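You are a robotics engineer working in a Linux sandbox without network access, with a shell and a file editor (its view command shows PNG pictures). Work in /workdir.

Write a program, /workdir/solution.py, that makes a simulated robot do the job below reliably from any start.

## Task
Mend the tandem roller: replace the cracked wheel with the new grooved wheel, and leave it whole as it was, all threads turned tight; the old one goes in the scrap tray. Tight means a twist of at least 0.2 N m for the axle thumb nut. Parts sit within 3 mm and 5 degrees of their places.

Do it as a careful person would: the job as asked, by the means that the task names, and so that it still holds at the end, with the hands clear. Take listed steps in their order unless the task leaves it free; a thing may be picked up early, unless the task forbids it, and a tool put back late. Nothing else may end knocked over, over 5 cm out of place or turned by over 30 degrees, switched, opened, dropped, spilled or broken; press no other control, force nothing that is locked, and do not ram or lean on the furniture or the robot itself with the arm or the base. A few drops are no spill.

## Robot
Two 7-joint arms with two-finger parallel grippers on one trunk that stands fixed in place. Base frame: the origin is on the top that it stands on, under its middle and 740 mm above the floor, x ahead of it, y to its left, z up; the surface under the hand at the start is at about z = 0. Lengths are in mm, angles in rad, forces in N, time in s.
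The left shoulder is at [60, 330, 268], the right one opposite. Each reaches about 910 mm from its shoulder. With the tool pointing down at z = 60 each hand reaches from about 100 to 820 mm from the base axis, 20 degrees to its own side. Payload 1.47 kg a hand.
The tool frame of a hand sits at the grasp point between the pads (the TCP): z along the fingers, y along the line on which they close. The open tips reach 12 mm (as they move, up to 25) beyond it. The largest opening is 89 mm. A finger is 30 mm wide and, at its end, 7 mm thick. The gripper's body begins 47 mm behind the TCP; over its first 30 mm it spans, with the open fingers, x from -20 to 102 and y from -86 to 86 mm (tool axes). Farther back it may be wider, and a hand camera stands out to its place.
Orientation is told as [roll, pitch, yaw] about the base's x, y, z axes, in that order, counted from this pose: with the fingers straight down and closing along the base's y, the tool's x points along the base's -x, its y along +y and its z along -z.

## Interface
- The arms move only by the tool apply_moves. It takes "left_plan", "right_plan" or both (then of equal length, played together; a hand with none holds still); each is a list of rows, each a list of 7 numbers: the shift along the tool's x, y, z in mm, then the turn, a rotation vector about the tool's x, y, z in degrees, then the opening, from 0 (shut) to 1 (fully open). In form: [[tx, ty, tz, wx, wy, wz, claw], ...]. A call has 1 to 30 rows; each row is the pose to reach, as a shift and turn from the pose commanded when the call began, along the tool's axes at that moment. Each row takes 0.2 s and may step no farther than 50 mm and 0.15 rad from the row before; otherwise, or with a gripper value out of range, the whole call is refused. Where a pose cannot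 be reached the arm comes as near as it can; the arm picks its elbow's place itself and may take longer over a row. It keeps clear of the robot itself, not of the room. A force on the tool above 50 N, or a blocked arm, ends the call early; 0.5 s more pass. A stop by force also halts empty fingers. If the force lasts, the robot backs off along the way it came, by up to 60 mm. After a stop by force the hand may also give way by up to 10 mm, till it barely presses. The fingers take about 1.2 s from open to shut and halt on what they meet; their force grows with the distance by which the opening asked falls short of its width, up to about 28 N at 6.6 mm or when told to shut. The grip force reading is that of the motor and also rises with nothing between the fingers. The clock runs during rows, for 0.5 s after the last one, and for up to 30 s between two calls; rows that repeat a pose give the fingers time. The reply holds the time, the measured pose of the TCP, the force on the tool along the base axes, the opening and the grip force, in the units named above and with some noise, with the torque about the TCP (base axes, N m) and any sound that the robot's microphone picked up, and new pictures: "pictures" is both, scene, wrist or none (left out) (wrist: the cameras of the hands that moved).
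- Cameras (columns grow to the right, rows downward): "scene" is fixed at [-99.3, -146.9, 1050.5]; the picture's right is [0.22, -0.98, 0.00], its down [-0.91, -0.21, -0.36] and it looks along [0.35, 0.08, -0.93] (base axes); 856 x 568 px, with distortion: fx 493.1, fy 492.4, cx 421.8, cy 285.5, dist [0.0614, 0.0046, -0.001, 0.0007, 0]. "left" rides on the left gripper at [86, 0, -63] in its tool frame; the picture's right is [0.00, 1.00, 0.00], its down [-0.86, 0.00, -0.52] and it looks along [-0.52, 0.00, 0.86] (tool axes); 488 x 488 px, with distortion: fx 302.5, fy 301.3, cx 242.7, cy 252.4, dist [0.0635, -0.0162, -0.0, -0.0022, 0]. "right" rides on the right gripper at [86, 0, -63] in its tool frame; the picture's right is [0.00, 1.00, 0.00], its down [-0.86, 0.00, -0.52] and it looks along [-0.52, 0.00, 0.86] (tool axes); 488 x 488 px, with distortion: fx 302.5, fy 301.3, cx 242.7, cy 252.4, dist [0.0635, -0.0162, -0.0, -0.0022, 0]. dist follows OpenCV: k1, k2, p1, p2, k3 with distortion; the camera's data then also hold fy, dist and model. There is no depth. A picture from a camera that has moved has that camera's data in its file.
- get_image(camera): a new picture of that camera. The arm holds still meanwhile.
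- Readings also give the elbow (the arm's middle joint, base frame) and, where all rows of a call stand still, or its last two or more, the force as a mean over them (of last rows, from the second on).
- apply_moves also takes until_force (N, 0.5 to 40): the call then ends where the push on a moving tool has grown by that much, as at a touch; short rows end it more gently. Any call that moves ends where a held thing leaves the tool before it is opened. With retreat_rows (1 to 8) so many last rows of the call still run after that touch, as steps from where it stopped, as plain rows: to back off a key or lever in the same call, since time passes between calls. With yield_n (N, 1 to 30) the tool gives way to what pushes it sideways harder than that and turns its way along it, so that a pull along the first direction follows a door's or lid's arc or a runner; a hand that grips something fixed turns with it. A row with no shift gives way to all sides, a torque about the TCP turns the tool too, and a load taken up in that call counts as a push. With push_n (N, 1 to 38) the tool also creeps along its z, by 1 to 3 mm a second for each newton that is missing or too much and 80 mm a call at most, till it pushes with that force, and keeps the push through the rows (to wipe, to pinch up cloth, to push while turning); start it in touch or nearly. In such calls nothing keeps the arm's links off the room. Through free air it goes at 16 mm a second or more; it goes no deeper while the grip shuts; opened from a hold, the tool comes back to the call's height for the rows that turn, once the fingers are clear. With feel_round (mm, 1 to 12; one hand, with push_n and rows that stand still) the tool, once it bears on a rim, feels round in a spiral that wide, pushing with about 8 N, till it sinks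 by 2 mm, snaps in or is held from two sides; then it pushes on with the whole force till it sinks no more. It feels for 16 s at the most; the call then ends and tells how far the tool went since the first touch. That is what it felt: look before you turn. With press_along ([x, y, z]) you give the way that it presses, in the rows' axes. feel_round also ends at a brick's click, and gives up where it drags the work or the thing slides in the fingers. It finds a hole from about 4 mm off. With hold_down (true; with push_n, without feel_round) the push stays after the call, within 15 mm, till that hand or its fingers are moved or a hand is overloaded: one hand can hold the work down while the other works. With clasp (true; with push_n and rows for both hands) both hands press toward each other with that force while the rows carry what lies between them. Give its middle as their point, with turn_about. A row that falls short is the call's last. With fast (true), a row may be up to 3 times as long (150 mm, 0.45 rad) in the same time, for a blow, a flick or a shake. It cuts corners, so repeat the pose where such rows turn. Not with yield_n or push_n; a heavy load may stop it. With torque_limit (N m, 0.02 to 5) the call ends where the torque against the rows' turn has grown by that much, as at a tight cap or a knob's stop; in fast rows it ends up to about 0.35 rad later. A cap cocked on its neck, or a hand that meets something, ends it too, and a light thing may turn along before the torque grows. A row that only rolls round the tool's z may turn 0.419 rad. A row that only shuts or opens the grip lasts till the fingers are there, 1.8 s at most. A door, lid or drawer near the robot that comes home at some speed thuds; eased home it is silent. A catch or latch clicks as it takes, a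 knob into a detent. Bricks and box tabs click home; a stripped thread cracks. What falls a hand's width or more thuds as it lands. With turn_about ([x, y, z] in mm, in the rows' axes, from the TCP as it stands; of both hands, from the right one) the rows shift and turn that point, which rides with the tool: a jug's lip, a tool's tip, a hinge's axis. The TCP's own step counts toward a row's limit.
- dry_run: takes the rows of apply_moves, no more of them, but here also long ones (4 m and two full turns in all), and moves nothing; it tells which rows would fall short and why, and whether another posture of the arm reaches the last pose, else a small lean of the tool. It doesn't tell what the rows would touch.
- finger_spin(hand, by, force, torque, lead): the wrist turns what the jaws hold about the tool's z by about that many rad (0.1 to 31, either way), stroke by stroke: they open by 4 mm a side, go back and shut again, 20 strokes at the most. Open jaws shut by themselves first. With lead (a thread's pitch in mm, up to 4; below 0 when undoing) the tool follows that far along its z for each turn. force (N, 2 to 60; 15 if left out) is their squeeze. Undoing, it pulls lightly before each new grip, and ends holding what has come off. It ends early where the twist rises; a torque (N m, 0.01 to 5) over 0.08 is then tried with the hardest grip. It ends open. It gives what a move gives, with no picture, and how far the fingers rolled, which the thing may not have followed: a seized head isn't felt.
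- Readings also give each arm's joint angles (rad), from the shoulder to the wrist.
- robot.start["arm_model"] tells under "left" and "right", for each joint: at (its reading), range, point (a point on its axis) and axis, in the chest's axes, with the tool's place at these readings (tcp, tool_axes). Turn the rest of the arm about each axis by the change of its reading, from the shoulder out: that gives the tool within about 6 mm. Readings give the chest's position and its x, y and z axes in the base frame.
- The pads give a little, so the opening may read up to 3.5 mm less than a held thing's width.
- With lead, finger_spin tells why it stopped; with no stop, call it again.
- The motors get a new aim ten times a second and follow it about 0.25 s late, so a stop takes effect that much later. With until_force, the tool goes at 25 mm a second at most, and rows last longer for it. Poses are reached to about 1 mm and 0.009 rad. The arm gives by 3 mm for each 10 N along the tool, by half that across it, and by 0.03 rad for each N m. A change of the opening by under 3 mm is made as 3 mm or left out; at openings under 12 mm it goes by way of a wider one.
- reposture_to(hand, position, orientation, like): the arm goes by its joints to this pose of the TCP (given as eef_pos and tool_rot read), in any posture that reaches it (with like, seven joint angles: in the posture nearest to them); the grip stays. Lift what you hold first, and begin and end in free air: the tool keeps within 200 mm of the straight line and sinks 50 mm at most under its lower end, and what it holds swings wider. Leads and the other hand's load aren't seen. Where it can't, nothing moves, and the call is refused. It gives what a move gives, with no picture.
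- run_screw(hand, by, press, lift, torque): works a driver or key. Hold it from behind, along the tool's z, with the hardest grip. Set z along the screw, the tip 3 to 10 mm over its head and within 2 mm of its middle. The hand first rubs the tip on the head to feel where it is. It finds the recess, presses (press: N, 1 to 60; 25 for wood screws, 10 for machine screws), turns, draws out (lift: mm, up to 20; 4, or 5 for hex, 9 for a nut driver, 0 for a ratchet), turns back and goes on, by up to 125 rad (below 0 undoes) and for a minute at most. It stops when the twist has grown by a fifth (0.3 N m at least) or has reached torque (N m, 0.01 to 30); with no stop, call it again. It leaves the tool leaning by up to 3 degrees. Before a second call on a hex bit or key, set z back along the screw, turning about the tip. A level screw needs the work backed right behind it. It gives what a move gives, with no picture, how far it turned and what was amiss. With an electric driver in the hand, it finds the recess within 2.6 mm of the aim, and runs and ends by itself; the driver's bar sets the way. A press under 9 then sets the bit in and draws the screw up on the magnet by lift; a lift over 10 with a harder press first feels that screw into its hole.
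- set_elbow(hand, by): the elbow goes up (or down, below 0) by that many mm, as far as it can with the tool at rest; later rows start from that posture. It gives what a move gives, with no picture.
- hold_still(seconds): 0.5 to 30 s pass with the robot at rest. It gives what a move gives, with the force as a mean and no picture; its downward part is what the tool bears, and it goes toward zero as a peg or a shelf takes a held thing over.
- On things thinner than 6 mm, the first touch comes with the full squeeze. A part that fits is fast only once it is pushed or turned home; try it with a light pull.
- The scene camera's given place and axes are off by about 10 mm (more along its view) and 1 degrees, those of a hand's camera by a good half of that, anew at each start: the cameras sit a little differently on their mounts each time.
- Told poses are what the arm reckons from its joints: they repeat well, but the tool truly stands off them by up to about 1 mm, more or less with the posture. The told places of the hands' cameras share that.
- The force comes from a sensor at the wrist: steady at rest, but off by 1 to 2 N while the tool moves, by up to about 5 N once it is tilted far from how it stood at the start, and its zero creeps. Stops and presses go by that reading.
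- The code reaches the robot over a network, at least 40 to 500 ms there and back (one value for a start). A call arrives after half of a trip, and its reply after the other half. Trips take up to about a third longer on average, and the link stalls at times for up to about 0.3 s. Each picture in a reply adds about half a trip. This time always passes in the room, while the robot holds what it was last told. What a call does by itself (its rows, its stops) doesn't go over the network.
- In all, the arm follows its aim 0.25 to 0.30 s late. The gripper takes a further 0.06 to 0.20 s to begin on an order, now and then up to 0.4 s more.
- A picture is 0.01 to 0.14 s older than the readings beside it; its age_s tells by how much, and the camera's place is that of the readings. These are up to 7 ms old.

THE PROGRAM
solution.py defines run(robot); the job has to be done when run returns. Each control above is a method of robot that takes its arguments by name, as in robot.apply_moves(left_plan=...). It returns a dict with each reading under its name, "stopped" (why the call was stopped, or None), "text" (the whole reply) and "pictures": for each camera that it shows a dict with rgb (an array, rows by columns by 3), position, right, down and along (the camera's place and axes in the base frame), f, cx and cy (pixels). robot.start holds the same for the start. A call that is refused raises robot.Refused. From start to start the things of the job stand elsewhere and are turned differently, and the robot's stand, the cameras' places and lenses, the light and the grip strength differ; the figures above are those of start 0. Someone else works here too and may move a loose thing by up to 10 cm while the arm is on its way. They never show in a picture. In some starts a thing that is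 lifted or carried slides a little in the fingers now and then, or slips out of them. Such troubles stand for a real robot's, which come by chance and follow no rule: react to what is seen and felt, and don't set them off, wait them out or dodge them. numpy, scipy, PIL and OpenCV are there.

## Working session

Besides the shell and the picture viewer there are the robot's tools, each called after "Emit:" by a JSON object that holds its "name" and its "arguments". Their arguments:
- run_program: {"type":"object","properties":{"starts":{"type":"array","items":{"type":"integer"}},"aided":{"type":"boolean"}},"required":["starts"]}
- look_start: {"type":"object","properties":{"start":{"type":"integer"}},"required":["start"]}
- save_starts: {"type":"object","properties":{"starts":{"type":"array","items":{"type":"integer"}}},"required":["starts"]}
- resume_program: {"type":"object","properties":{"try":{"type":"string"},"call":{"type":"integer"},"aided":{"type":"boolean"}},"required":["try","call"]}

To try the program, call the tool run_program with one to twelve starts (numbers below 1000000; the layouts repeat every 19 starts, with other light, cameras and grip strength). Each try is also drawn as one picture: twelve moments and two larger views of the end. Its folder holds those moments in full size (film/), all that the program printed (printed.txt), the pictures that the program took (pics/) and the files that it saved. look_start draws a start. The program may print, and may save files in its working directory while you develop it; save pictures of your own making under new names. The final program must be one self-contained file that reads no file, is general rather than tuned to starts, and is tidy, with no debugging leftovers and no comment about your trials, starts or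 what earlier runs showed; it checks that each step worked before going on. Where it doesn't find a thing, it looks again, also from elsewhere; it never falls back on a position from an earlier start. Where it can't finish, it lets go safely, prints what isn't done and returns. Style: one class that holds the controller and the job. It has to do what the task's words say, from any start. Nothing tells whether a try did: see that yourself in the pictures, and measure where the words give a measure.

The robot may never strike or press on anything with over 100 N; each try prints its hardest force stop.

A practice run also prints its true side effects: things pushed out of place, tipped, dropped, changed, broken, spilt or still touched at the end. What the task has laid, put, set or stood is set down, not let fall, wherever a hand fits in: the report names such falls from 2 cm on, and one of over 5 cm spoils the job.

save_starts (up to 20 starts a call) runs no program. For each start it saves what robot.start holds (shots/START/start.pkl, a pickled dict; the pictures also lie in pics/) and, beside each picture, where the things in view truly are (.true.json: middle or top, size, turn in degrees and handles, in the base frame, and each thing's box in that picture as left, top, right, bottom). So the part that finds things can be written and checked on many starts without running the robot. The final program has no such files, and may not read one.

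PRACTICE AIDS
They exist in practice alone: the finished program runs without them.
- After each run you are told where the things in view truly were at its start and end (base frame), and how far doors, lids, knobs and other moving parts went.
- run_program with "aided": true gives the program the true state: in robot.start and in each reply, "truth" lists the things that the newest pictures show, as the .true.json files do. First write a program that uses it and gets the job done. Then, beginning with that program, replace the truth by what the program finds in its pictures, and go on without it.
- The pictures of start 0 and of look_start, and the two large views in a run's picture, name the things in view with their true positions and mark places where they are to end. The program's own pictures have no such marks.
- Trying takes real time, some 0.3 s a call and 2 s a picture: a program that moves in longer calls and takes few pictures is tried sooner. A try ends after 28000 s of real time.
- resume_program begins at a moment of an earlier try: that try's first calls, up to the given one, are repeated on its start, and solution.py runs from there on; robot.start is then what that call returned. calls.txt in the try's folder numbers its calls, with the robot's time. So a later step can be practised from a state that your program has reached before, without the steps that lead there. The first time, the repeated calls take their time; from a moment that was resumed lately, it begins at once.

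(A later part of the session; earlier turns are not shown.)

```bash
cd /workdir; python3 -c "
import json
for s in range(19):
    d=json.load(open(f'shots/{s}/pics/000_scene.true.json'))
    print('--',s)
    for t in (d if isinstance(d,list) else d.get('things',d)):
        print('  ',t)
"
```

```text
-- 0
   {'name': 'grooved wheel', 'centre': [317.0, 239.0, 7.0], 'size': [48.0, 48.0, 14.0], 'yaw': 117.0, 'tilt': 0, 'foot_top_z': [0.0, 14.0], 'box': [290, 235, 311, 256]}
   {'name': 'grooved wheel', 'centre': [135.0, 61.0, 13.0], 'size': [48.0, 48.0, 14.0], 'yaw': -90.0, 'tilt': 0, 'foot_top_z': [6.0, 20.0], 'box': [342, 338, 362, 346]}
   {'name': 'carriage cover', 'centre': [143.0, 100.0, 34.0], 'size': [160.0, 46.0, 8.0], 'yaw': -90.0, 'tilt': 0, 'foot_top_z': [29.0, 38.0], 'box': [296, 307, 374, 343]}
   {'name': 'axle thumb nut', 'centre': [135.0, 139.0, 45.0], 'size': [27.0, 27.0, 16.0], 'yaw': -90.0, 'tilt': 0, 'foot_top_z': [37.0, 53.0], 'box': [308, 316, 323, 329]}
   {'name': 'axle thumb nut', 'centre': [135.0, 61.0, 45.0], 'size': [27.0, 27.0, 16.0], 'yaw': -90.0, 'tilt': 0, 'foot_top_z': [37.0, 53.0], 'box': [344, 323, 358, 337]}
   {'name': 'cracked wheel', 'centre': [135.0, 139.0, 13.0], 'size': [48.0, 48.0, 14.0], 'yaw': -90.0, 'tilt': 0, 'foot_top_z': [6.0, 20.0], 'box': [307, 330, 327, 339]}
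   {'name': 'scrap tray', 'top': [120.0, -200.0, 4.0], 'size': [120.0, 90.0], 'yaw': -90.0}
   {'name': 'leaflet', 'centre': [494.0, 183.0, 133.0], 'size': [420.0, 193.0, 265.0], 'yaw': -85.0, 'tilt': 0, 'foot_top_z': [0.0, 265.0], 'box': [224, 80, 434, 230]}
   {'name': 'scrap tray', 'centre': [120.0, -200.0, 15.0], 'size': [130.0, 100.0, 30.0], 'yaw': -90.0, 'tilt': 0, 'foot_top_z': [0.0, 30.0], 'box': [435, 336, 505, 398]}
-- 1
   {'name': 'grooved wheel', 'centre': [679.0, 167.0, 7.0], 'size': [48.0, 48.0, 14.0], 'yaw': 22.0, 'tilt': 0, 'foot_top_z': [0.0, 14.0], 'box': [312, 346, 344, 378]}
   {'name': 'grooved wheel', 'centre': [511.0, 65.0, 13.0], 'size': [48.0, 48.0, 14.0], 'yaw': 180.0, 'tilt': 0, 'foot_top_z': [6.0, 20.0], 'box': [386, 263, 411, 278]}
   {'name': 'carriage cover', 'centre': [550.0, 57.0, 34.0], 'size': [160.0, 46.0, 8.0], 'yaw': 180.0, 'tilt': 0, 'foot_top_z': [29.0, 38.0], 'box': [321, 233, 423, 297]}
   {'name': 'axle thumb nut', 'centre': [589.0, 65.0, 45.0], 'size': [27.0, 27.0, 16.0], 'yaw': 180.0, 'tilt': 0, 'foot_top_z': [37.0, 53.0], 'box': [343, 266, 360, 285]}
   {'name': 'axle thumb nut', 'centre': [511.0, 65.0, 45.0], 'size': [27.0, 27.0, 16.0], 'yaw': 180.0, 'tilt': 0, 'foot_top_z': [37.0, 53.0], 'box': [387, 247, 404, 265]}
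   {'name': 'cracked wheel', 'centre': [589.0, 65.0, 13.0], 'size': [48.0, 48.0, 14.0], 'yaw': 180.0, 'tilt': 0, 'foot_top_z': [6.0, 20.0], 'box': [343, 282, 369, 298]}
   {'name': 'scrap tray', 'top': [250.0, 80.0, 4.0], 'size': [120.0, 90.0], 'yaw': 180.0}
   {'name': 'scrap tray', 'centre': [250.0, 80.0, 15.0], 'size': [130.0, 100.0, 30.0], 'yaw': 180.0, 'tilt': 0, 'foot_top_z': [0.0, 30.0], 'box': [489, 168, 564, 251]}
   {'name': 'tandem roller carriage', 'centre': [550.0, 57.0, 24.0], 'size': [160.0, 46.0, 48.0], 'yaw': 180.0, 'tilt': 0, 'foot_top_z': [0.0, 49.0], 'box': [323, 255, 422, 303]}
   {'name': 'leaflet', 'centre': [667.0, -162.0, 133.0], 'size': [420.0, 193.0, 265.0], 'yaw': -175.0, 'tilt': 0, 'foot_top_z': [0.0, 265.0], 'box': [40, 3, 392, 297]}
-- 2
   {'name': 'grooved wheel', 'centre': [269.0, 237.0, 7.0], 'size': [48.0, 48.0, 14.0], 'yaw': 64.0, 'tilt': 0, 'foot_top_z': [0.0, 14.0], 'box': [243, 256, 278, 289]}
   {'name': 'grooved wheel', 'centre': [185.0, 61.0, 13.0], 'size': [48.0, 48.0, 14.0], 'yaw': -90.0, 'tilt': 0, 'foot_top_z': [6.0, 20.0], 'box': [376, 303, 403, 315]}
   {'name': 'carriage cover', 'centre': [193.0, 100.0, 34.0], 'size': [160.0, 46.0, 8.0], 'yaw': -90.0, 'tilt': 0, 'foot_top_z': [29.0, 38.0], 'box': [302, 269, 417, 326]}
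   {'name': 'axle thumb nut', 'centre': [185.0, 139.0, 45.0], 'size': [27.0, 27.0, 16.0], 'yaw': -90.0, 'tilt': 0, 'foot_top_z': [37.0, 53.0], 'box': [323, 297, 343, 317]}
   {'name': 'axle thumb nut', 'centre': [185.0, 61.0, 45.0], 'size': [27.0, 27.0, 16.0], 'yaw': -90.0, 'tilt': 0, 'foot_top_z': [37.0, 53.0], 'box': [377, 285, 396, 305]}
   {'name': 'cracked wheel', 'centre': [185.0, 139.0, 13.0], 'size': [48.0, 48.0, 14.0], 'yaw': -90.0, 'tilt': 0, 'foot_top_z': [6.0, 20.0], 'box': [325, 316, 352, 327]}
   {'name': 'scrap tray', 'top': [170.0, -200.0, 4.0], 'size': [120.0, 90.0], 'yaw': -90.0}
   {'name': 'leaflet', 'centre': [517.0, 10.0, 133.0], 'size': [420.0, 193.0, 265.0], 'yaw': -89.0, 'tilt': 0, 'foot_top_z': [0.0, 265.0], 'box': [172, -5, 519, 177]}
   {'name': 'tandem roller carriage', 'centre': [193.0, 100.0, 24.0], 'size': [160.0, 46.0, 48.0], 'yaw': -90.0, 'tilt': 0, 'foot_top_z': [0.0, 49.0], 'box': [311, 293, 418, 328]}
   {'name': 'scrap tray', 'centre': [170.0, -200.0, 15.0], 'size': [130.0, 100.0, 30.0], 'yaw': -90.0, 'tilt': 0, 'foot_top_z': [0.0, 30.0], 'box': [510, 222, 618, 310]}
-- 3
   {'name': 'grooved wheel', 'centre': [715.0, 26.0, 7.0], 'size': [48.0, 48.0, 14.0], 'yaw': 53.0, 'tilt': 0, 'foot_top_z': [0.0, 14.0], 'box': [262, 398, 296, 420]}
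   {'name': 'spacer collar', 'centre': [589.0, 65.0, 25.0], 'size': [22.0, 22.0, 9.0], 'yaw': -180.0, 'tilt': 0, 'foot_top_z': [20.0, 29.0], 'box': [355, 381, 368, 386]}
   {'name': 'grooved wheel', 'centre': [511.0, 65.0, 13.0], 'size': [48.0, 48.0, 14.0], 'yaw': 180.0, 'tilt': 0, 'foot_top_z': [6.0, 20.0], 'box': [383, 366, 413, 384]}
   {'name': 'spacer collar', 'centre': [511.0, 65.0, 25.0], 'size': [22.0, 22.0, 9.0], 'yaw': 180.0, 'tilt': 0, 'foot_top_z': [20.0, 29.0], 'box': [392, 367, 405, 373]}
   {'name': 'carriage cover', 'centre': [550.0, 57.0, 34.0], 'size': [160.0, 46.0, 8.0], 'yaw': -180.0, 'tilt': 0, 'foot_top_z': [29.0, 38.0], 'box': [328, 351, 422, 388]}
   {'name': 'axle thumb nut', 'centre': [589.0, 65.0, 45.0], 'size': [27.0, 27.0, 16.0], 'yaw': -180.0, 'tilt': 0, 'foot_top_z': [37.0, 53.0], 'box': [351, 361, 370, 375]}
   {'name': 'axle thumb nut', 'centre': [511.0, 65.0, 45.0], 'size': [27.0, 27.0, 16.0], 'yaw': -180.0, 'tilt': 0, 'foot_top_z': [37.0, 53.0], 'box': [389, 349, 406, 362]}
   {'name': 'cracked wheel', 'centre': [589.0, 65.0, 13.0], 'size': [48.0, 48.0, 14.0], 'yaw': 180.0, 'tilt': 0, 'foot_top_z': [6.0, 20.0], 'box': [346, 379, 377, 398]}
   {'name': 'scrap tray', 'top': [250.0, 80.0, 4.0], 'size': [120.0, 90.0], 'yaw': 180.0}
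   {'name': 'leaflet', 'centre': [659.0, -190.0, 133.0], 'size': [420.0, 193.0, 265.0], 'yaw': -164.0, 'tilt': 0, 'foot_top_z': [0.0, 265.0], 'box': [89, 197, 352, 426]}
   {'name': 'scrap tray', 'centre': [250.0, 80.0, 15.0], 'size': [130.0, 100.0, 30.0], 'yaw': 180.0, 'tilt': 0, 'foot_top_z': [0.0, 30.0], 'box': [464, 317, 551, 360]}
   {'name': 'tandem roller carriage', 'centre': [550.0, 57.0, 24.0], 'size': [160.0, 46.0, 48.0], 'yaw': 180.0, 'tilt': 0, 'foot_top_z': [0.0, 49.0], 'box': [328, 372, 421, 403]}
-- 4
   {'name': 'grooved wheel', 'centre': [622.0, 153.0, 7.0], 'size': [48.0, 48.0, 14.0], 'yaw': 89.0, 'tilt': 0, 'foot_top_z': [0.0, 14.0], 'box': [376, 385, 410, 405]}
   {'name': 'spacer collar', 'centre': [589.0, 65.0, 25.0], 'size': [22.0, 22.0, 9.0], 'yaw': 180.0, 'tilt': 0, 'foot_top_z': [20.0, 29.0], 'box': [359, 365, 372, 370]}
   {'name': 'grooved wheel', 'centre': [511.0, 65.0, 13.0], 'size': [48.0, 48.0, 14.0], 'yaw': 180.0, 'tilt': 0, 'foot_top_z': [6.0, 20.0], 'box': [383, 353, 412, 369]}
   {'name': 'spacer collar', 'centre': [511.0, 65.0, 25.0], 'size': [22.0, 22.0, 9.0], 'yaw': 180.0, 'tilt': 0, 'foot_top_z': [20.0, 29.0], 'box': [392, 353, 405, 359]}
   {'name': 'carriage cover', 'centre': [550.0, 57.0, 34.0], 'size': [160.0, 46.0, 8.0], 'yaw': 180.0, 'tilt': 0, 'foot_top_z': [29.0, 38.0], 'box': [332, 340, 421, 371]}
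   {'name': 'axle thumb nut', 'centre': [589.0, 65.0, 45.0], 'size': [27.0, 27.0, 16.0], 'yaw': 180.0, 'tilt': 0, 'foot_top_z': [37.0, 53.0], 'box': [355, 345, 374, 359]}
   {'name': 'axle thumb nut', 'centre': [511.0, 65.0, 45.0], 'size': [27.0, 27.0, 16.0], 'yaw': 180.0, 'tilt': 0, 'foot_top_z': [37.0, 53.0], 'box': [389, 335, 407, 348]}
   {'name': 'cracked wheel', 'centre': [589.0, 65.0, 13.0], 'size': [48.0, 48.0, 14.0], 'yaw': 180.0, 'tilt': 0, 'foot_top_z': [6.0, 20.0], 'box': [350, 364, 380, 382]}
   {'name': 'scrap tray', 'top': [250.0, 80.0, 4.0], 'size': [120.0, 90.0], 'yaw': 180.0}
   {'name': 'leaflet', 'centre': [595.0, -148.0, 133.0], 'size': [420.0, 193.0, 265.0], 'yaw': 178.0, 'tilt': 0, 'foot_top_z': [0.0, 265.0], 'box': [128, 191, 396, 401]}
   {'name': 'scrap tray', 'centre': [250.0, 80.0, 15.0], 'size': [130.0, 100.0, 30.0], 'yaw': 180.0, 'tilt': 0, 'foot_top_z': [0.0, 30.0], 'box': [454, 311, 536, 349]}
   {'name': 'tandem roller carriage', 'centre': [550.0, 57.0, 24.0], 'size': [160.0, 46.0, 48.0], 'yaw': 180.0, 'tilt': 0, 'foot_top_z': [0.0, 49.0], 'box': [332, 360, 419, 387]}
-- 5
   {'name': 'grooved wheel', 'centre': [296.0, 436.0, 7.0], 'size': [48.0, 48.0, 14.0], 'yaw': 127.0, 'tilt': 0, 'foot_top_z': [0.0, 14.0], 'box': [323, 216, 349, 241]}
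   {'name': 'grooved wheel', 'centre': [185.0, 211.0, 13.0], 'size': [48.0, 48.0, 14.0], 'yaw': -90.0, 'tilt': 0, 'foot_top_z': [6.0, 20.0], 'box': [387, 332, 407, 348]}
   {'name': 'carriage cover', 'centre': [193.0, 250.0, 34.0], 'size': [160.0, 46.0, 8.0], 'yaw': -90.0, 'tilt': 0, 'foot_top_z': [29.0, 38.0], 'box': [356, 285, 429, 349]}
   {'name': 'axle thumb nut', 'centre': [185.0, 289.0, 45.0], 'size': [27.0, 27.0, 16.0], 'yaw': -90.0, 'tilt': 0, 'foot_top_z': [37.0, 53.0], 'box': [358, 296, 371, 312]}
   {'name': 'axle thumb nut', 'centre': [185.0, 211.0, 45.0], 'size': [27.0, 27.0, 16.0], 'yaw': -90.0, 'tilt': 0, 'foot_top_z': [37.0, 53.0], 'box': [391, 318, 407, 335]}
   {'name': 'cracked wheel', 'centre': [185.0, 289.0, 13.0], 'size': [48.0, 48.0, 14.0], 'yaw': -90.0, 'tilt': 0, 'foot_top_z': [6.0, 20.0], 'box': [352, 313, 372, 325]}
   {'name': 'scrap tray', 'top': [170.0, -50.0, 4.0], 'size': [120.0, 90.0], 'yaw': -90.0}
   {'name': 'leaflet', 'centre': [523.0, 240.0, 133.0], 'size': [420.0, 193.0, 265.0], 'yaw': -97.0, 'tilt': 0, 'foot_top_z': [0.0, 265.0], 'box': [373, 23, 610, 291]}
   {'name': 'short offcut', 'centre': [805.0, 4.0, 422.0], 'size': [240.0, 40.0, 25.0], 'yaw': 88.0, 'tilt': 0, 'foot_top_z': [409.0, 434.0], 'box': [731, -7, 834, 35]}
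   {'name': 'scrap tray', 'centre': [170.0, -50.0, 15.0], 'size': [130.0, 100.0, 30.0], 'yaw': -90.0, 'tilt': 0, 'foot_top_z': [0.0, 30.0], 'box': [473, 374, 571, 469]}
   {'name': 'short offcut', 'centre': [870.0, 16.0, 422.0], 'size': [240.0, 40.0, 25.0], 'yaw': 89.0, 'tilt': 0, 'foot_top_z': [409.0, 434.0], 'box': [815, -7, 828, -1]}
   {'name': 'tandem roller carriage', 'centre': [193.0, 250.0, 24.0], 'size': [160.0, 46.0, 48.0], 'yaw': -90.0, 'tilt': 0, 'foot_top_z': [0.0, 49.0], 'box': [362, 302, 429, 354]}
-- 6
   {'name': 'grooved wheel', 'centre': [339.0, 81.0, 7.0], 'size': [48.0, 48.0, 14.0], 'yaw': -165.0, 'tilt': 0, 'foot_top_z': [0.0, 14.0], 'box': [349, 218, 378, 239]}
   {'name': 'grooved wheel', 'centre': [589.0, -65.0, 13.0], 'size': [48.0, 48.0, 14.0], 'yaw': 0.0, 'tilt': 0, 'foot_top_z': [6.0, 20.0], 'box': [403, 323, 435, 346]}
   {'name': 'spacer collar', 'centre': [589.0, -65.0, 25.0], 'size': [22.0, 22.0, 9.0], 'yaw': 0.0, 'tilt': 0, 'foot_top_z': [20.0, 29.0], 'box': [411, 327, 421, 333]}
   {'name': 'carriage cover', 'centre': [550.0, -57.0, 34.0], 'size': [160.0, 46.0, 8.0], 'yaw': 0.0, 'tilt': 0, 'foot_top_z': [29.0, 38.0], 'box': [351, 274, 457, 341]}
   {'name': 'axle thumb nut', 'centre': [511.0, -65.0, 45.0], 'size': [27.0, 27.0, 16.0], 'yaw': 0.0, 'tilt': 0, 'foot_top_z': [37.0, 53.0], 'box': [368, 281, 387, 298]}
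   {'name': 'axle thumb nut', 'centre': [589.0, -65.0, 45.0], 'size': [27.0, 27.0, 16.0], 'yaw': 0.0, 'tilt': 0, 'foot_top_z': [37.0, 53.0], 'box': [410, 303, 430, 321]}
   {'name': 'cracked wheel', 'centre': [511.0, -65.0, 13.0], 'size': [48.0, 48.0, 14.0], 'yaw': 0.0, 'tilt': 0, 'foot_top_z': [6.0, 20.0], 'box': [362, 300, 393, 322]}
   {'name': 'scrap tray', 'top': [850.0, -80.0, 4.0], 'size': [120.0, 90.0], 'yaw': 0.0}
   {'name': 'tandem roller carriage', 'centre': [550.0, -57.0, 24.0], 'size': [160.0, 46.0, 48.0], 'yaw': 0.0, 'tilt': 0, 'foot_top_z': [0.0, 49.0], 'box': [352, 299, 457, 354]}
   {'name': 'leaflet', 'centre': [661.0, 203.0, 133.0], 'size': [420.0, 193.0, 265.0], 'yaw': -10.0, 'tilt': 0, 'foot_top_z': [0.0, 265.0], 'box': [432, 58, 764, 372]}
-- 7
   {'name': 'grooved wheel', 'centre': [609.0, -55.0, 7.0], 'size': [48.0, 48.0, 14.0], 'yaw': 27.0, 'tilt': 0, 'foot_top_z': [0.0, 14.0], 'box': [302, 384, 344, 420]}
   {'name': 'grooved wheel', 'centre': [511.0, 65.0, 13.0], 'size': [48.0, 48.0, 14.0], 'yaw': 180.0, 'tilt': 0, 'foot_top_z': [6.0, 20.0], 'box': [446, 357, 465, 386]}
   {'name': 'carriage cover', 'centre': [550.0, 57.0, 34.0], 'size': [160.0, 46.0, 8.0], 'yaw': 180.0, 'tilt': 0, 'foot_top_z': [29.0, 38.0], 'box': [388, 330, 468, 425]}
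   {'name': 'axle thumb nut', 'centre': [589.0, 65.0, 45.0], 'size': [27.0, 27.0, 16.0], 'yaw': 180.0, 'tilt': 0, 'foot_top_z': [37.0, 53.0], 'box': [415, 375, 439, 398]}
   {'name': 'axle thumb nut', 'centre': [511.0, 65.0, 45.0], 'size': [27.0, 27.0, 16.0], 'yaw': 180.0, 'tilt': 0, 'foot_top_z': [37.0, 53.0], 'box': [435, 337, 458, 357]}
   {'name': 'cracked wheel', 'centre': [589.0, 65.0, 13.0], 'size': [48.0, 48.0, 14.0], 'yaw': 180.0, 'tilt': 0, 'foot_top_z': [6.0, 20.0], 'box': [408, 397, 447, 429]}
   {'name': 'scrap tray', 'top': [250.0, 80.0, 4.0], 'size': [120.0, 90.0], 'yaw': 180.0}
   {'name': 'leaflet', 'centre': [674.0, -222.0, 133.0], 'size': [420.0, 193.0, 265.0], 'yaw': -175.0, 'tilt': 0, 'foot_top_z': [0.0, 265.0], 'box': [-19, 122, 309, 578]}
   {'name': 'tandem roller carriage', 'centre': [550.0, 57.0, 24.0], 'size': [160.0, 46.0, 48.0], 'yaw': 180.0, 'tilt': 0, 'foot_top_z': [0.0, 49.0], 'box': [388, 357, 466, 443]}
   {'name': 'scrap tray', 'centre': [250.0, 80.0, 15.0], 'size': [130.0, 100.0, 30.0], 'yaw': 180.0, 'tilt': 0, 'foot_top_z': [0.0, 30.0], 'box': [462, 234, 547, 304]}
-- 8
   {'name': 'grooved wheel', 'centre': [767.0, 147.0, 7.0], 'size': [48.0, 48.0, 14.0], 'yaw': -7.0, 'tilt': 0, 'foot_top_z': [0.0, 14.0], 'box': [320, 161, 347, 188]}
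   {'name': 'grooved wheel', 'centre': [511.0, 65.0, 13.0], 'size': [48.0, 48.0, 14.0], 'yaw': 180.0, 'tilt': 0, 'foot_top_z': [6.0, 20.0], 'box': [452, 232, 470, 249]}
   {'name': 'carriage cover', 'centre': [550.0, 57.0, 34.0], 'size': [160.0, 46.0, 8.0], 'yaw': 180.0, 'tilt': 0, 'foot_top_z': [29.0, 38.0], 'box': [412, 175, 496, 251]}
   {'name': 'axle thumb nut', 'centre': [589.0, 65.0, 45.0], 'size': [27.0, 27.0, 16.0], 'yaw': 180.0, 'tilt': 0, 'foot_top_z': [37.0, 53.0], 'box': [427, 191, 442, 208]}
   {'name': 'axle thumb nut', 'centre': [511.0, 65.0, 45.0], 'size': [27.0, 27.0, 16.0], 'yaw': 180.0, 'tilt': 0, 'foot_top_z': [37.0, 53.0], 'box': [459, 221, 475, 238]}
   {'name': 'cracked wheel', 'centre': [589.0, 65.0, 13.0], 'size': [48.0, 48.0, 14.0], 'yaw': 180.0, 'tilt': 0, 'foot_top_z': [6.0, 20.0], 'box': [421, 202, 438, 220]}
   {'name': 'scrap tray', 'top': [250.0, 80.0, 4.0], 'size': [120.0, 90.0], 'yaw': 180.0}
< truncated lines 102-111 >
...: [6.0, 20.0], 'box': [326, 263, 349, 271]}
   {'name': 'scrap tray', 'top': [170.0, -200.0, 4.0], 'size': [120.0, 90.0], 'yaw': -90.0}
   {'name': 'leaflet', 'centre': [535.0, 32.0, 133.0], 'size': [420.0, 193.0, 265.0], 'yaw': -81.0, 'tilt': 0, 'foot_top_z': [0.0, 265.0], 'box': [265, -2, 532, 138]}
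   {'name': 'tandem roller carriage', 'centre': [193.0, 100.0, 24.0], 'size': [160.0, 46.0, 48.0], 'yaw': -90.0, 'tilt': 0, 'foot_top_z': [0.0, 49.0], 'box': [315, 243, 404, 270]}
   {'name': 'scrap tray', 'centre': [170.0, -200.0, 15.0], 'size': [130.0, 100.0, 30.0], 'yaw': -90.0, 'tilt': 0, 'foot_top_z': [0.0, 30.0], 'box': [485, 246, 563, 307]}
-- 10
   {'name': 'grooved wheel', 'centre': [323.0, 131.0, 7.0], 'size': [48.0, 48.0, 14.0], 'yaw': -101.0, 'tilt': 0, 'foot_top_z': [0.0, 14.0], 'box': [241, 345, 277, 379]}
   {'name': 'grooved wheel', 'centre': [235.0, -189.0, 13.0], 'size': [48.0, 48.0, 14.0], 'yaw': -90.0, 'tilt': 0, 'foot_top_z': [6.0, 20.0], 'box': [473, 313, 499, 329]}
   {'name': 'carriage cover', 'centre': [243.0, -150.0, 34.0], 'size': [160.0, 46.0, 8.0], 'yaw': -90.0, 'tilt': 0, 'foot_top_z': [29.0, 38.0], 'box': [399, 278, 513, 357]}
   {'name': 'axle thumb nut', 'centre': [235.0, -111.0, 45.0], 'size': [27.0, 27.0, 16.0], 'yaw': -90.0, 'tilt': 0, 'foot_top_z': [37.0, 53.0], 'box': [426, 321, 445, 342]}
   {'name': 'axle thumb nut', 'centre': [235.0, -189.0, 45.0], 'size': [27.0, 27.0, 16.0], 'yaw': -90.0, 'tilt': 0, 'foot_top_z': [37.0, 53.0], 'box': [474, 297, 494, 317]}
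   {'name': 'cracked wheel', 'centre': [235.0, -111.0, 13.0], 'size': [48.0, 48.0, 14.0], 'yaw': -90.0, 'tilt': 0, 'foot_top_z': [6.0, 20.0], 'box': [426, 338, 451, 354]}
   {'name': 'scrap tray', 'top': [220.0, -450.0, 4.0], 'size': [120.0, 90.0], 'yaw': -90.0}
   {'name': 'leaflet', 'centre': [561.0, -165.0, 133.0], 'size': [420.0, 193.0, 265.0], 'yaw': -87.0, 'tilt': 0, 'foot_top_z': [0.0, 265.0], 'box': [203, -4, 513, 259]}
   {'name': 'scrap tray', 'centre': [220.0, -450.0, 15.0], 'size': [130.0, 100.0, 30.0], 'yaw': -90.0, 'tilt': 0, 'foot_top_z': [0.0, 30.0], 'box': [582, 192, 698, 273]}
   {'name': 'tandem roller carriage', 'centre': [243.0, -150.0, 24.0], 'size': [160.0, 46.0, 48.0], 'yaw': -90.0, 'tilt': 0, 'foot_top_z': [0.0, 49.0], 'box': [400, 305, 510, 361]}
-- 11
   {'name': 'grooved wheel', 'centre': [703.0, 144.0, 7.0], 'size': [48.0, 48.0, 14.0], 'yaw': 60.0, 'tilt': 0, 'foot_top_z': [0.0, 14.0], 'box': [366, 335, 396, 365]}
   {'name': 'grooved wheel', 'centre': [511.0, 65.0, 13.0], 'size': [48.0, 48.0, 14.0], 'yaw': 180.0, 'tilt': 0, 'foot_top_z': [6.0, 20.0], 'box': [458, 270, 482, 283]}
   {'name': 'carriage cover', 'centre': [550.0, 57.0, 34.0], 'size': [160.0, 46.0, 8.0], 'yaw': 180.0, 'tilt': 0, 'foot_top_z': [29.0, 38.0], 'box': [397, 240, 495, 297]}
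   {'name': 'axle thumb nut', 'centre': [589.0, 65.0, 45.0], 'size': [27.0, 27.0, 16.0], 'yaw': 180.0, 'tilt': 0, 'foot_top_z': [37.0, 53.0], 'box': [419, 269, 435, 286]}
   {'name': 'axle thumb nut', 'centre': [511.0, 65.0, 45.0], 'size': [27.0, 27.0, 16.0], 'yaw': 180.0, 'tilt': 0, 'foot_top_z': [37.0, 53.0], 'box': [461, 253, 478, 270]}
   {'name': 'cracked wheel', 'centre': [589.0, 65.0, 13.0], 'size': [48.0, 48.0, 14.0], 'yaw': 180.0, 'tilt': 0, 'foot_top_z': [6.0, 20.0], 'box': [416, 285, 441, 299]}
   {'name': 'scrap tray', 'top': [250.0, 80.0, 4.0], 'size': [120.0, 90.0], 'yaw': 180.0}
   {'name': 'leaflet', 'centre': [648.0, -177.0, 133.0], 'size': [420.0, 193.0, 265.0], 'yaw': 164.0, 'tilt': 0, 'foot_top_z': [0.0, 265.0], 'box': [176, 47, 467, 241]}
   {'name': 'tandem roller carriage', 'centre': [550.0, 57.0, 24.0], 'size': [160.0, 46.0, 48.0], 'yaw': 180.0, 'tilt': 0, 'foot_top_z': [0.0, 49.0], 'box': [398, 260, 492, 302]}
   {'name': 'scrap tray', 'centre': [250.0, 80.0, 15.0], 'size': [130.0, 100.0, 30.0], 'yaw': 180.0, 'tilt': 0, 'foot_top_z': [0.0, 30.0], 'box': [560, 185, 648, 265]}
-- 12
   {'name': 'grooved wheel', 'centre': [143.0, -9.0, 7.0], 'size': [48.0, 48.0, 14.0], 'yaw': 161.0, 'tilt': 0, 'foot_top_z': [0.0, 14.0], 'box': [338, 168, 362, 190]}
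   {'name': 'grooved wheel', 'centre': [489.0, -65.0, 13.0], 'size': [48.0, 48.0, 14.0], 'yaw': 0.0, 'tilt': 0, 'foot_top_z': [6.0, 20.0], 'box': [374, 309, 386, 330]}
   {'name': 'carriage cover', 'centre': [450.0, -57.0, 34.0], 'size': [160.0, 46.0, 8.0], 'yaw': 0.0, 'tilt': 0, 'foot_top_z': [29.0, 38.0], 'box': [355, 255, 411, 333]}
   {'name': 'axle thumb nut', 'centre': [411.0, -65.0, 45.0], 'size': [27.0, 27.0, 16.0], 'yaw': 0.0, 'tilt': 0, 'foot_top_z': [37.0, 53.0], 'box': [363, 266, 379, 281]}
   {'name': 'axle thumb nut', 'centre': [489.0, -65.0, 45.0], 'size': [27.0, 27.0, 16.0], 'yaw': 0.0, 'tilt': 0, 'foot_top_z': [37.0, 53.0], 'box': [379, 298, 395, 314]}
   {'name': 'cracked wheel', 'centre': [411.0, -65.0, 13.0], 'size': [48.0, 48.0, 14.0], 'yaw': 0.0, 'tilt': 0, 'foot_top_z': [6.0, 20.0], 'box': [359, 277, 370, 297]}
   {'name': 'scrap tray', 'top': [750.0, -80.0, 4.0], 'size': [120.0, 90.0], 'yaw': 0.0}
   {'name': 'leaflet', 'centre': [585.0, 208.0, 133.0], 'size': [420.0, 193.0, 265.0], 'yaw': 19.0, 'tilt': 0, 'foot_top_z': [0.0, 265.0], 'box': [430, 147, 708, 424]}
   {'name': 'tandem roller carriage', 'centre': [450.0, -57.0, 24.0], 'size': [160.0, 46.0, 48.0], 'yaw': 0.0, 'tilt': 0, 'foot_top_z': [0.0, 49.0], 'box': [357, 272, 411, 341]}
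-- 13
   {'name': 'grooved wheel', 'centre': [729.0, -6.0, 7.0], 'size': [48.0, 48.0, 14.0], 'yaw': -125.0, 'tilt': 0, 'foot_top_z': [0.0, 14.0], 'box': [309, 451, 353, 494]}
   {'name': 'grooved wheel', 'centre': [511.0, 65.0, 13.0], 'size': [48.0, 48.0, 14.0], 'yaw': 180.0, 'tilt': 0, 'foot_top_z': [6.0, 20.0], 'box': [455, 343, 473, 371]}
   {'name': 'carriage cover', 'centre': [550.0, 57.0, 34.0], 'size': [160.0, 46.0, 8.0], 'yaw': 180.0, 'tilt': 0, 'foot_top_z': [29.0, 38.0], 'box': [397, 314, 476, 417]}
   {'name': 'axle thumb nut', 'centre': [589.0, 65.0, 45.0], 'size': [27.0, 27.0, 16.0], 'yaw': 180.0, 'tilt': 0, 'foot_top_z': [37.0, 53.0], 'box': [423, 369, 445, 391]}
   {'name': 'axle thumb nut', 'centre': [511.0, 65.0, 45.0], 'size': [27.0, 27.0, 16.0], 'yaw': 180.0, 'tilt': 0, 'foot_top_z': [37.0, 53.0], 'box': [444, 325, 467, 346]}
   {'name': 'cracked wheel', 'centre': [589.0, 65.0, 13.0], 'size': [48.0, 48.0, 14.0], 'yaw': 180.0, 'tilt': 0, 'foot_top_z': [6.0, 20.0], 'box': [434, 385, 453, 417]}
   {'name': 'scrap tray', 'top': [250.0, 80.0, 4.0], 'size': [120.0, 90.0], 'yaw': 180.0}
   {'name': 'leaflet', 'centre': [660.0, -200.0, 133.0], 'size': [420.0, 193.0, 265.0], 'yaw': 167.0, 'tilt': 0, 'foot_top_z': [0.0, 265.0], 'box': [-19, 115, 378, 555]}
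   {'name': 'tandem roller carriage', 'centre': [550.0, 57.0, 24.0], 'size': [160.0, 46.0, 48.0], 'yaw': 180.0, 'tilt': 0, 'foot_top_z': [0.0, 49.0], 'box': [397, 334, 475, 431]}
   {'name': 'scrap tray', 'centre': [250.0, 80.0, 15.0], 'size': [130.0, 100.0, 30.0], 'yaw': 180.0, 'tilt': 0, 'foot_top_z': [0.0, 30.0], 'box': [476, 201, 563, 281]}
-- 14
   {'name': 'grooved wheel', 'centre': [188.0, -94.0, 7.0], 'size': [48.0, 48.0, 14.0], 'yaw': -79.0, 'tilt': 0, 'foot_top_z': [0.0, 14.0], 'box': [240, 386, 274, 419]}
   {'name': 'grooved wheel', 'centre': [389.0, -65.0, 13.0], 'size': [48.0, 48.0, 14.0], 'yaw': 0.0, 'tilt': 0, 'foot_top_z': [6.0, 20.0], 'box': [333, 303, 346, 316]}
   {'name': 'carriage cover', 'centre': [350.0, -57.0, 34.0], 'size': [160.0, 46.0, 8.0], 'yaw': 0.0, 'tilt': 0, 'foot_top_z': [29.0, 38.0], 'box': [267, 267, 354, 356]}
   {'name': 'axle thumb nut', 'centre': [311.0, -65.0, 45.0], 'size': [27.0, 27.0, 16.0], 'yaw': 0.0, 'tilt': 0, 'foot_top_z': [37.0, 53.0], 'box': [290, 319, 309, 338]}
   {'name': 'axle thumb nut', 'centre': [389.0, -65.0, 45.0], 'size': [27.0, 27.0, 16.0], 'yaw': 0.0, 'tilt': 0, 'foot_top_z': [37.0, 53.0], 'box': [327, 285, 346, 304]}
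   {'name': 'cracked wheel', 'centre': [311.0, -65.0, 13.0], 'size': [48.0, 48.0, 14.0], 'yaw': 0.0, 'tilt': 0, 'foot_top_z': [6.0, 20.0], 'box': [297, 329, 319, 350]}
   {'name': 'scrap tray', 'top': [650.0, -80.0, 4.0], 'size': [120.0, 90.0], 'yaw': 0.0}
   {'name': 'leaflet', 'centre': [481.0, 155.0, 133.0], 'size': [420.0, 193.0, 265.0], 'yaw': 8.0, 'tilt': 0, 'foot_top_z': [0.0, 265.0], 'box': [100, -6, 408, 306]}
   {'name': 'tandem roller carriage', 'centre': [350.0, -57.0, 24.0], 'size': [160.0, 46.0, 48.0], 'yaw': 0.0, 'tilt': 0, 'foot_top_z': [0.0, 49.0], 'box': [288, 293, 339, 359]}
   {'name': 'scrap tray', 'centre': [650.0, -80.0, 15.0], 'size': [130.0, 100.0, 30.0], 'yaw': 0.0, 'tilt': 0, 'foot_top_z': [0.0, 30.0], 'box': [429, 160, 502, 217]}
-- 15
   {'name': 'grooved wheel', 'centre': [227.0, -111.0, 7.0], 'size': [48.0, 48.0, 14.0], 'yaw': -144.0, 'tilt': 0, 'foot_top_z': [0.0, 14.0], 'box': [261, 298, 294, 318]}
   {'name': 'spacer collar', 'centre': [511.0, -65.0, 25.0], 'size': [22.0, 22.0, 9.0], 'yaw': 0.0, 'tilt': 0, 'foot_top_z': [20.0, 29.0], 'box': [425, 343, 440, 350]}
   {'name': 'grooved wheel', 'centre': [589.0, -65.0, 13.0], 'size': [48.0, 48.0, 14.0], 'yaw': 0.0, 'tilt': 0, 'foot_top_z': [6.0, 20.0], 'box': [459, 360, 500, 385]}
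   {'name': 'spacer collar', 'centre': [589.0, -65.0, 25.0], 'size': [22.0, 22.0, 9.0], 'yaw': 0.0, 'tilt': 0, 'foot_top_z': [20.0, 29.0], 'box': [471, 361, 487, 369]}
   {'name': 'carriage cover', 'centre': [550.0, -57.0, 34.0], 'size': [160.0, 46.0, 8.0], 'yaw': 0.0, 'tilt': 0, 'foot_top_z': [29.0, 38.0], 'box': [403, 322, 524, 373]}
   {'name': 'axle thumb nut', 'centre': [511.0, -65.0, 45.0], 'size': [27.0, 27.0, 16.0], 'yaw': 0.0, 'tilt': 0, 'foot_top_z': [37.0, 53.0], 'box': [423, 319, 446, 337]}
   {'name': 'axle thumb nut', 'centre': [589.0, -65.0, 45.0], 'size': [27.0, 27.0, 16.0], 'yaw': 0.0, 'tilt': 0, 'foot_top_z': [37.0, 53.0], 'box': [469, 336, 493, 355]}
   {'name': 'cracked wheel', 'centre': [511.0, -65.0, 13.0], 'size': [48.0, 48.0, 14.0], 'yaw': 0.0, 'tilt': 0, 'foot_top_z': [6.0, 20.0], 'box': [415, 341, 453, 365]}
   {'name': 'scrap tray', 'top': [850.0, -80.0, 4.0], 'size': [120.0, 90.0], 'yaw': 0.0}
   {'name': 'leaflet', 'centre': [584.0, 171.0, 133.0], 'size': [420.0, 193.0, 265.0], 'yaw': -4.0, 'tilt': 0, 'foot_top_z': [0.0, 265.0], 'box': [439, 127, 792, 407]}
   {'name': 'tandem roller carriage', 'centre': [550.0, -57.0, 24.0], 'size': [160.0, 46.0, 48.0], 'yaw': 0.0, 'tilt': 0, 'foot_top_z': [0.0, 49.0], 'box': [404, 349, 524, 393]}
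-- 16
   {'name': 'grooved wheel', 'centre': [429.0, 26.0, 7.0], 'size': [48.0, 48.0, 14.0], 'yaw': 86.0, 'tilt': 0, 'foot_top_z': [0.0, 14.0], 'box': [429, 217, 455, 240]}
   {'name': 'grooved wheel', 'centre': [589.0, -65.0, 13.0], 'size': [48.0, 48.0, 14.0], 'yaw': 0.0, 'tilt': 0, 'foot_top_z': [6.0, 20.0], 'box': [431, 299, 450, 321]}
   {'name': 'carriage cover', 'centre': [550.0, -57.0, 34.0], 'size': [160.0, 46.0, 8.0], 'yaw': 0.0, 'tilt': 0, 'foot_top_z': [29.0, 38.0], 'box': [402, 244, 476, 323]}
   {'name': 'axle thumb nut', 'centre': [511.0, -65.0, 45.0], 'size': [27.0, 27.0, 16.0], 'yaw': 0.0, 'tilt': 0, 'foot_top_z': [37.0, 53.0], 'box': [413, 255, 430, 270]}
   {'name': 'axle thumb nut', 'centre': [589.0, -65.0, 45.0], 'size': [27.0, 27.0, 16.0], 'yaw': 0.0, 'tilt': 0, 'foot_top_z': [37.0, 53.0], 'box': [438, 285, 455, 303]}
   {'name': 'cracked wheel', 'centre': [511.0, -65.0, 13.0], 'size': [48.0, 48.0, 14.0], 'yaw': 0.0, 'tilt': 0, 'foot_top_z': [6.0, 20.0], 'box': [408, 268, 426, 289]}
   {'name': 'scrap tray', 'top': [850.0, -80.0, 4.0], 'size': [120.0, 90.0], 'yaw': 0.0}
   {'name': 'leaflet', 'centre': [610.0, 181.0, 133.0], 'size': [420.0, 193.0, 265.0], 'yaw': -4.0, 'tilt': 0, 'foot_top_z': [0.0, 265.0], 'box': [466, 52, 753, 378]}
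   {'name': 'tandem roller carriage', 'centre': [550.0, -57.0, 24.0], 'size': [160.0, 46.0, 48.0], 'yaw': 0.0, 'tilt': 0, 'foot_top_z': [0.0, 49.0], 'box': [403, 261, 476, 331]}
-- 17
   {'name': 'grooved wheel', 'centre': [659.0, -30.0, 7.0], 'size': [48.0, 48.0, 14.0], 'yaw': 15.0, 'tilt': 0, 'foot_top_z': [0.0, 14.0], 'box': [315, 323, 351, 359]}
   {'name': 'grooved wheel', 'centre': [511.0, 65.0, 13.0], 'size': [48.0, 48.0, 14.0], 'yaw': 180.0, 'tilt': 0, 'foot_top_z': [6.0, 20.0], 'box': [453, 345, 480, 364]}
   {'name': 'carriage cover', 'centre': [550.0, 57.0, 34.0], 'size': [160.0, 46.0, 8.0], 'yaw': 180.0, 'tilt': 0, 'foot_top_z': [29.0, 38.0], 'box': [374, 307, 496, 396]}
   {'name': 'axle thumb nut', 'centre': [589.0, 65.0, 45.0], 'size': [27.0, 27.0, 16.0], 'yaw': 180.0, 'tilt': 0, 'foot_top_z': [37.0, 53.0], 'box': [401, 357, 423, 379]}
   {'name': 'axle thumb nut', 'centre': [511.0, 65.0, 45.0], 'size': [27.0, 27.0, 16.0], 'yaw': 180.0, 'tilt': 0, 'foot_top_z': [37.0, 53.0], 'box': [453, 328, 475, 350]}
   {'name': 'cracked wheel', 'centre': [589.0, 65.0, 13.0], 'size': [48.0, 48.0, 14.0], 'yaw': 180.0, 'tilt': 0, 'foot_top_z': [6.0, 20.0], 'box': [403, 373, 431, 393]}
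   {'name': 'scrap tray', 'top': [250.0, 80.0, 4.0], 'size': [120.0, 90.0], 'yaw': 180.0}
   {'name': 'scrap tray', 'centre': [250.0, 80.0, 15.0], 'size': [130.0, 100.0, 30.0], 'yaw': 180.0, 'tilt': 0, 'foot_top_z': [0.0, 30.0], 'box': [568, 210, 691, 318]}
   {'name': 'tandem roller carriage', 'centre': [550.0, 57.0, 24.0], 'size': [160.0, 46.0, 48.0], 'yaw': 180.0, 'tilt': 0, 'foot_top_z': [0.0, 49.0], 'box': [374, 337, 493, 400]}
   {'name': 'leaflet', 'centre': [686.0, -231.0, 133.0], 'size': [420.0, 193.0, 265.0], 'yaw': -180.0, 'tilt': 0, 'foot_top_z': [0.0, 265.0], 'box': [-7, 20, 411, 363]}
-- 18
   {'name': 'grooved wheel', 'centre': [185.0, 211.0, 13.0], 'size': [48.0, 48.0, 14.0], 'yaw': -90.0, 'tilt': 0, 'foot_top_z': [6.0, 20.0], 'box': [479, 274, 494, 289]}
   {'name': 'carriage cover', 'centre': [193.0, 250.0, 34.0], 'size': [160.0, 46.0, 8.0], 'yaw': -90.0, 'tilt': 0, 'foot_top_z': [29.0, 38.0], 'box': [456, 241, 513, 292]}
   {'name': 'axle thumb nut', 'centre': [185.0, 289.0, 45.0], 'size': [27.0, 27.0, 16.0], 'yaw': -90.0, 'tilt': 0, 'foot_top_z': [37.0, 53.0], 'box': [465, 244, 477, 255]}
   {'name': 'axle thumb nut', 'centre': [185.0, 211.0, 45.0], 'size': [27.0, 27.0, 16.0], 'yaw': -90.0, 'tilt': 0, 'foot_top_z': [37.0, 53.0], 'box': [486, 267, 498, 279]}
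   {'name': 'cracked wheel', 'centre': [185.0, 289.0, 13.0], 'size': [48.0, 48.0, 14.0], 'yaw': -90.0, 'tilt': 0, 'foot_top_z': [6.0, 20.0], 'box': [459, 251, 473, 266]}
   {'name': 'scrap tray', 'top': [170.0, -50.0, 4.0], 'size': [120.0, 90.0], 'yaw': -90.0}
   {'name': 'leaflet', 'centre': [469.0, 329.0, 133.0], 'size': [420.0, 193.0, 265.0], 'yaw': -78.0, 'tilt': 0, 'foot_top_z': [0.0, 265.0], 'box': [462, 36, 714, 261]}
   {'name': 'scrap tray', 'centre': [170.0, -50.0, 15.0], 'size': [130.0, 100.0, 30.0], 'yaw': -90.0, 'tilt': 0, 'foot_top_z': [0.0, 30.0], 'box': [523, 333, 608, 414]}
   {'name': 'tandem roller carriage', 'centre': [193.0, 250.0, 24.0], 'size': [160.0, 46.0, 48.0], 'yaw': -90.0, 'tilt': 0, 'foot_top_z': [0.0, 49.0], 'box': [454, 246, 511, 296]}
```

```bash
cd /workdir; python3 -c "
import json,pickle
for s in range(19):
    d=json.load(open(f'shots/{s}/pics/000_scene.true.json'))
    st=pickle.load(open(f'shots/{s}/start.pkl','rb'))
    o={}
    for t in d['things']:
        if 'centre' in t:
            n=t['name']
            if n=='grooved wheel' and t['centre'][2]<10: n='new'
            o[n]=([int(v) for v in t['centre'][:2]],int(t['yaw']))
    print(s,'cov',o.get('carriage cover'),'crk',o.get('cracked wheel')[0],'new',o.get('new',[None])[0],'tray',o.get('scrap tray'),'leaf',o.get('leaflet'),'L',[int(v) for v in st['left_eef_pos']],'R',[int(v) for v in st['right_eef_pos']],'cam',st['pictures']['scene']['position'].astype(int).tolist(),int(st['pictures']['scene']['f']))
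"
python3 -c "
import cv2,numpy as np
ims=[cv2.imread(f'/workdir/shots/{s}/pics/000_scene.png') for s in range(19)]
print([i.shape for i in ims])
import os
os.makedirs('/workdir/v',exist_ok=True)
for k in range(0,19,4):
    g=ims[k:k+4]
    g=[cv2.resize(i,(856,568)) for i in g]
    while len(g)<4: g.append(np.zeros_like(g[0]))
    cv2.imwrite(f'/workdir/v/m{k//4}.png',np.vstack([np.hstack(g[:2]),np.hstack(g[2:])]))
"
```

```text
0 cov ([143, 100], -90) crk [135, 139] new [317, 239] tray ([120, -200], -90) leaf ([494, 183], -85) L [426, 478, 244] R [434, -330, 244] cam [-99, -146, 1050] 493
1 cov ([550, 57], 180) crk [589, 65] new [679, 167] tray ([250, 80], 180) leaf ([667, -162], -175) L [370, 276, 315] R [383, -79, 287] cam [647, 436, 960] 613
2 cov ([193, 100], -90) crk [185, 139] new [269, 237] tray ([170, -200], -90) leaf ([517, 10], -89) L [391, 365, 309] R [460, -46, 244] cam [34, 29, 994] 676
3 cov ([550, 57], -180) crk [589, 65] new [715, 26] tray ([250, 80], 180) leaf ([659, -190], -164) L [397, 237, 328] R [375, -107, 301] cam [1261, 910, 470] 752
4 cov ([550, 57], 180) crk [589, 65] new [622, 153] tray ([250, 80], 180) leaf ([595, -148], 178) L [387, 253, 295] R [384, -76, 347] cam [1395, 841, 379] 752
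5 cov ([193, 250], -90) crk [185, 289] new [296, 436] tray ([170, -50], -90) leaf ([523, 240], -97) L [405, 496, 305] R [462, 25, 305] cam [-179, -90, 1260] 743
6 cov ([550, -57], 0) crk [511, -65] new [339, 81] tray None leaf ([661, 203], -10) L [379, 95, 324] R [414, -207, 309] cam [1060, -613, 645] 689
7 cov ([550, 57], 180) crk [589, 65] new [609, -55] tray ([250, 80], 180) leaf ([674, -222], -175) L [417, 199, 307] R [429, -170, 273] cam [1197, 259, 582] 741
8 cov ([550, 57], 180) crk [589, 65] new [767, 147] tray ([250, 80], 180) leaf ([555, -172], -173) L [396, 238, 277] R [367, -135, 344] cam [392, 318, 956] 553
9 cov ([193, 100], -90) crk [185, 139] new [66, 173] tray ([170, -200], -90) leaf ([535, 32], -81) L [416, 354, 312] R [387, -55, 327] cam [14, -16, 1039] 564
10 cov ([243, -150], -90) crk [235, -111] new [323, 131] tray ([220, -450], -90) leaf ([561, -165], -87) L [462, -22, 298] R [438, -467, 275] cam [59, -4, 978] 661
11 cov ([550, 57], 180) crk [589, 65] new [703, 144] tray ([250, 80], 180) leaf ([648, -177], 164) L [383, 259, 309] R [453, -93, 259] cam [730, 388, 972] 596
12 cov ([450, -57], 0) crk [411, -65] new [143, -9] tray None leaf ([585, 208], 19) L [443, 131, 283] R [337, -199, 343] cam [1172, -292, 1164] 752
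13 cov ([550, 57], 180) crk [589, 65] new [729, -6] tray ([250, 80], 180) leaf ([660, -200], 167) L [547, 339, 238] R [451, -104, 276] cam [1137, 262, 739] 741
14 cov ([350, -57], 0) crk [311, -65] new [188, -94] tray ([650, -80], 0) leaf ([481, 155], 8) L [384, 70, 334] R [379, -264, 323] cam [280, -343, 900] 564
15 cov ([550, -57], 0) crk [511, -65] new [227, -111] tray None leaf ([584, 171], -4) L [444, 129, 254] R [379, -265, 303] cam [1139, -712, 390] 752
16 cov ([550, -57], 0) crk [511, -65] new [429, 26] tray None leaf ([610, 181], -4) L [377, 103, 292] R [386, -253, 348] cam [1062, -371, 806] 593
17 cov ([550, 57], 180) crk [589, 65] new [659, -30] tray ([250, 80], 180) leaf ([686, -231], -180) L [405, 223, 267] R [376, -108, 329] cam [687, 252, 1003] 752
18 cov ([193, 250], -90) crk [185, 289] new None tray ([170, -50], -90) leaf ([469, 329], -78) L [382, 513, 326] R [390, 29, 299] cam [-123, 49, 768] 332
[(568, 856, 3), (568, 856, 3), (568, 856, 3), (568, 856, 3), (568, 856, 3), (568, 856, 3), (568, 856, 3), (568, 856, 3), (568, 856, 3), (568, 856, 3), (568, 856, 3), (568, 856, 3), (568, 856, 3), (568, 856, 3), (568, 856, 3), (568, 856, 3), (568, 856, 3), (568, 856, 3), (568, 856, 3)]
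```

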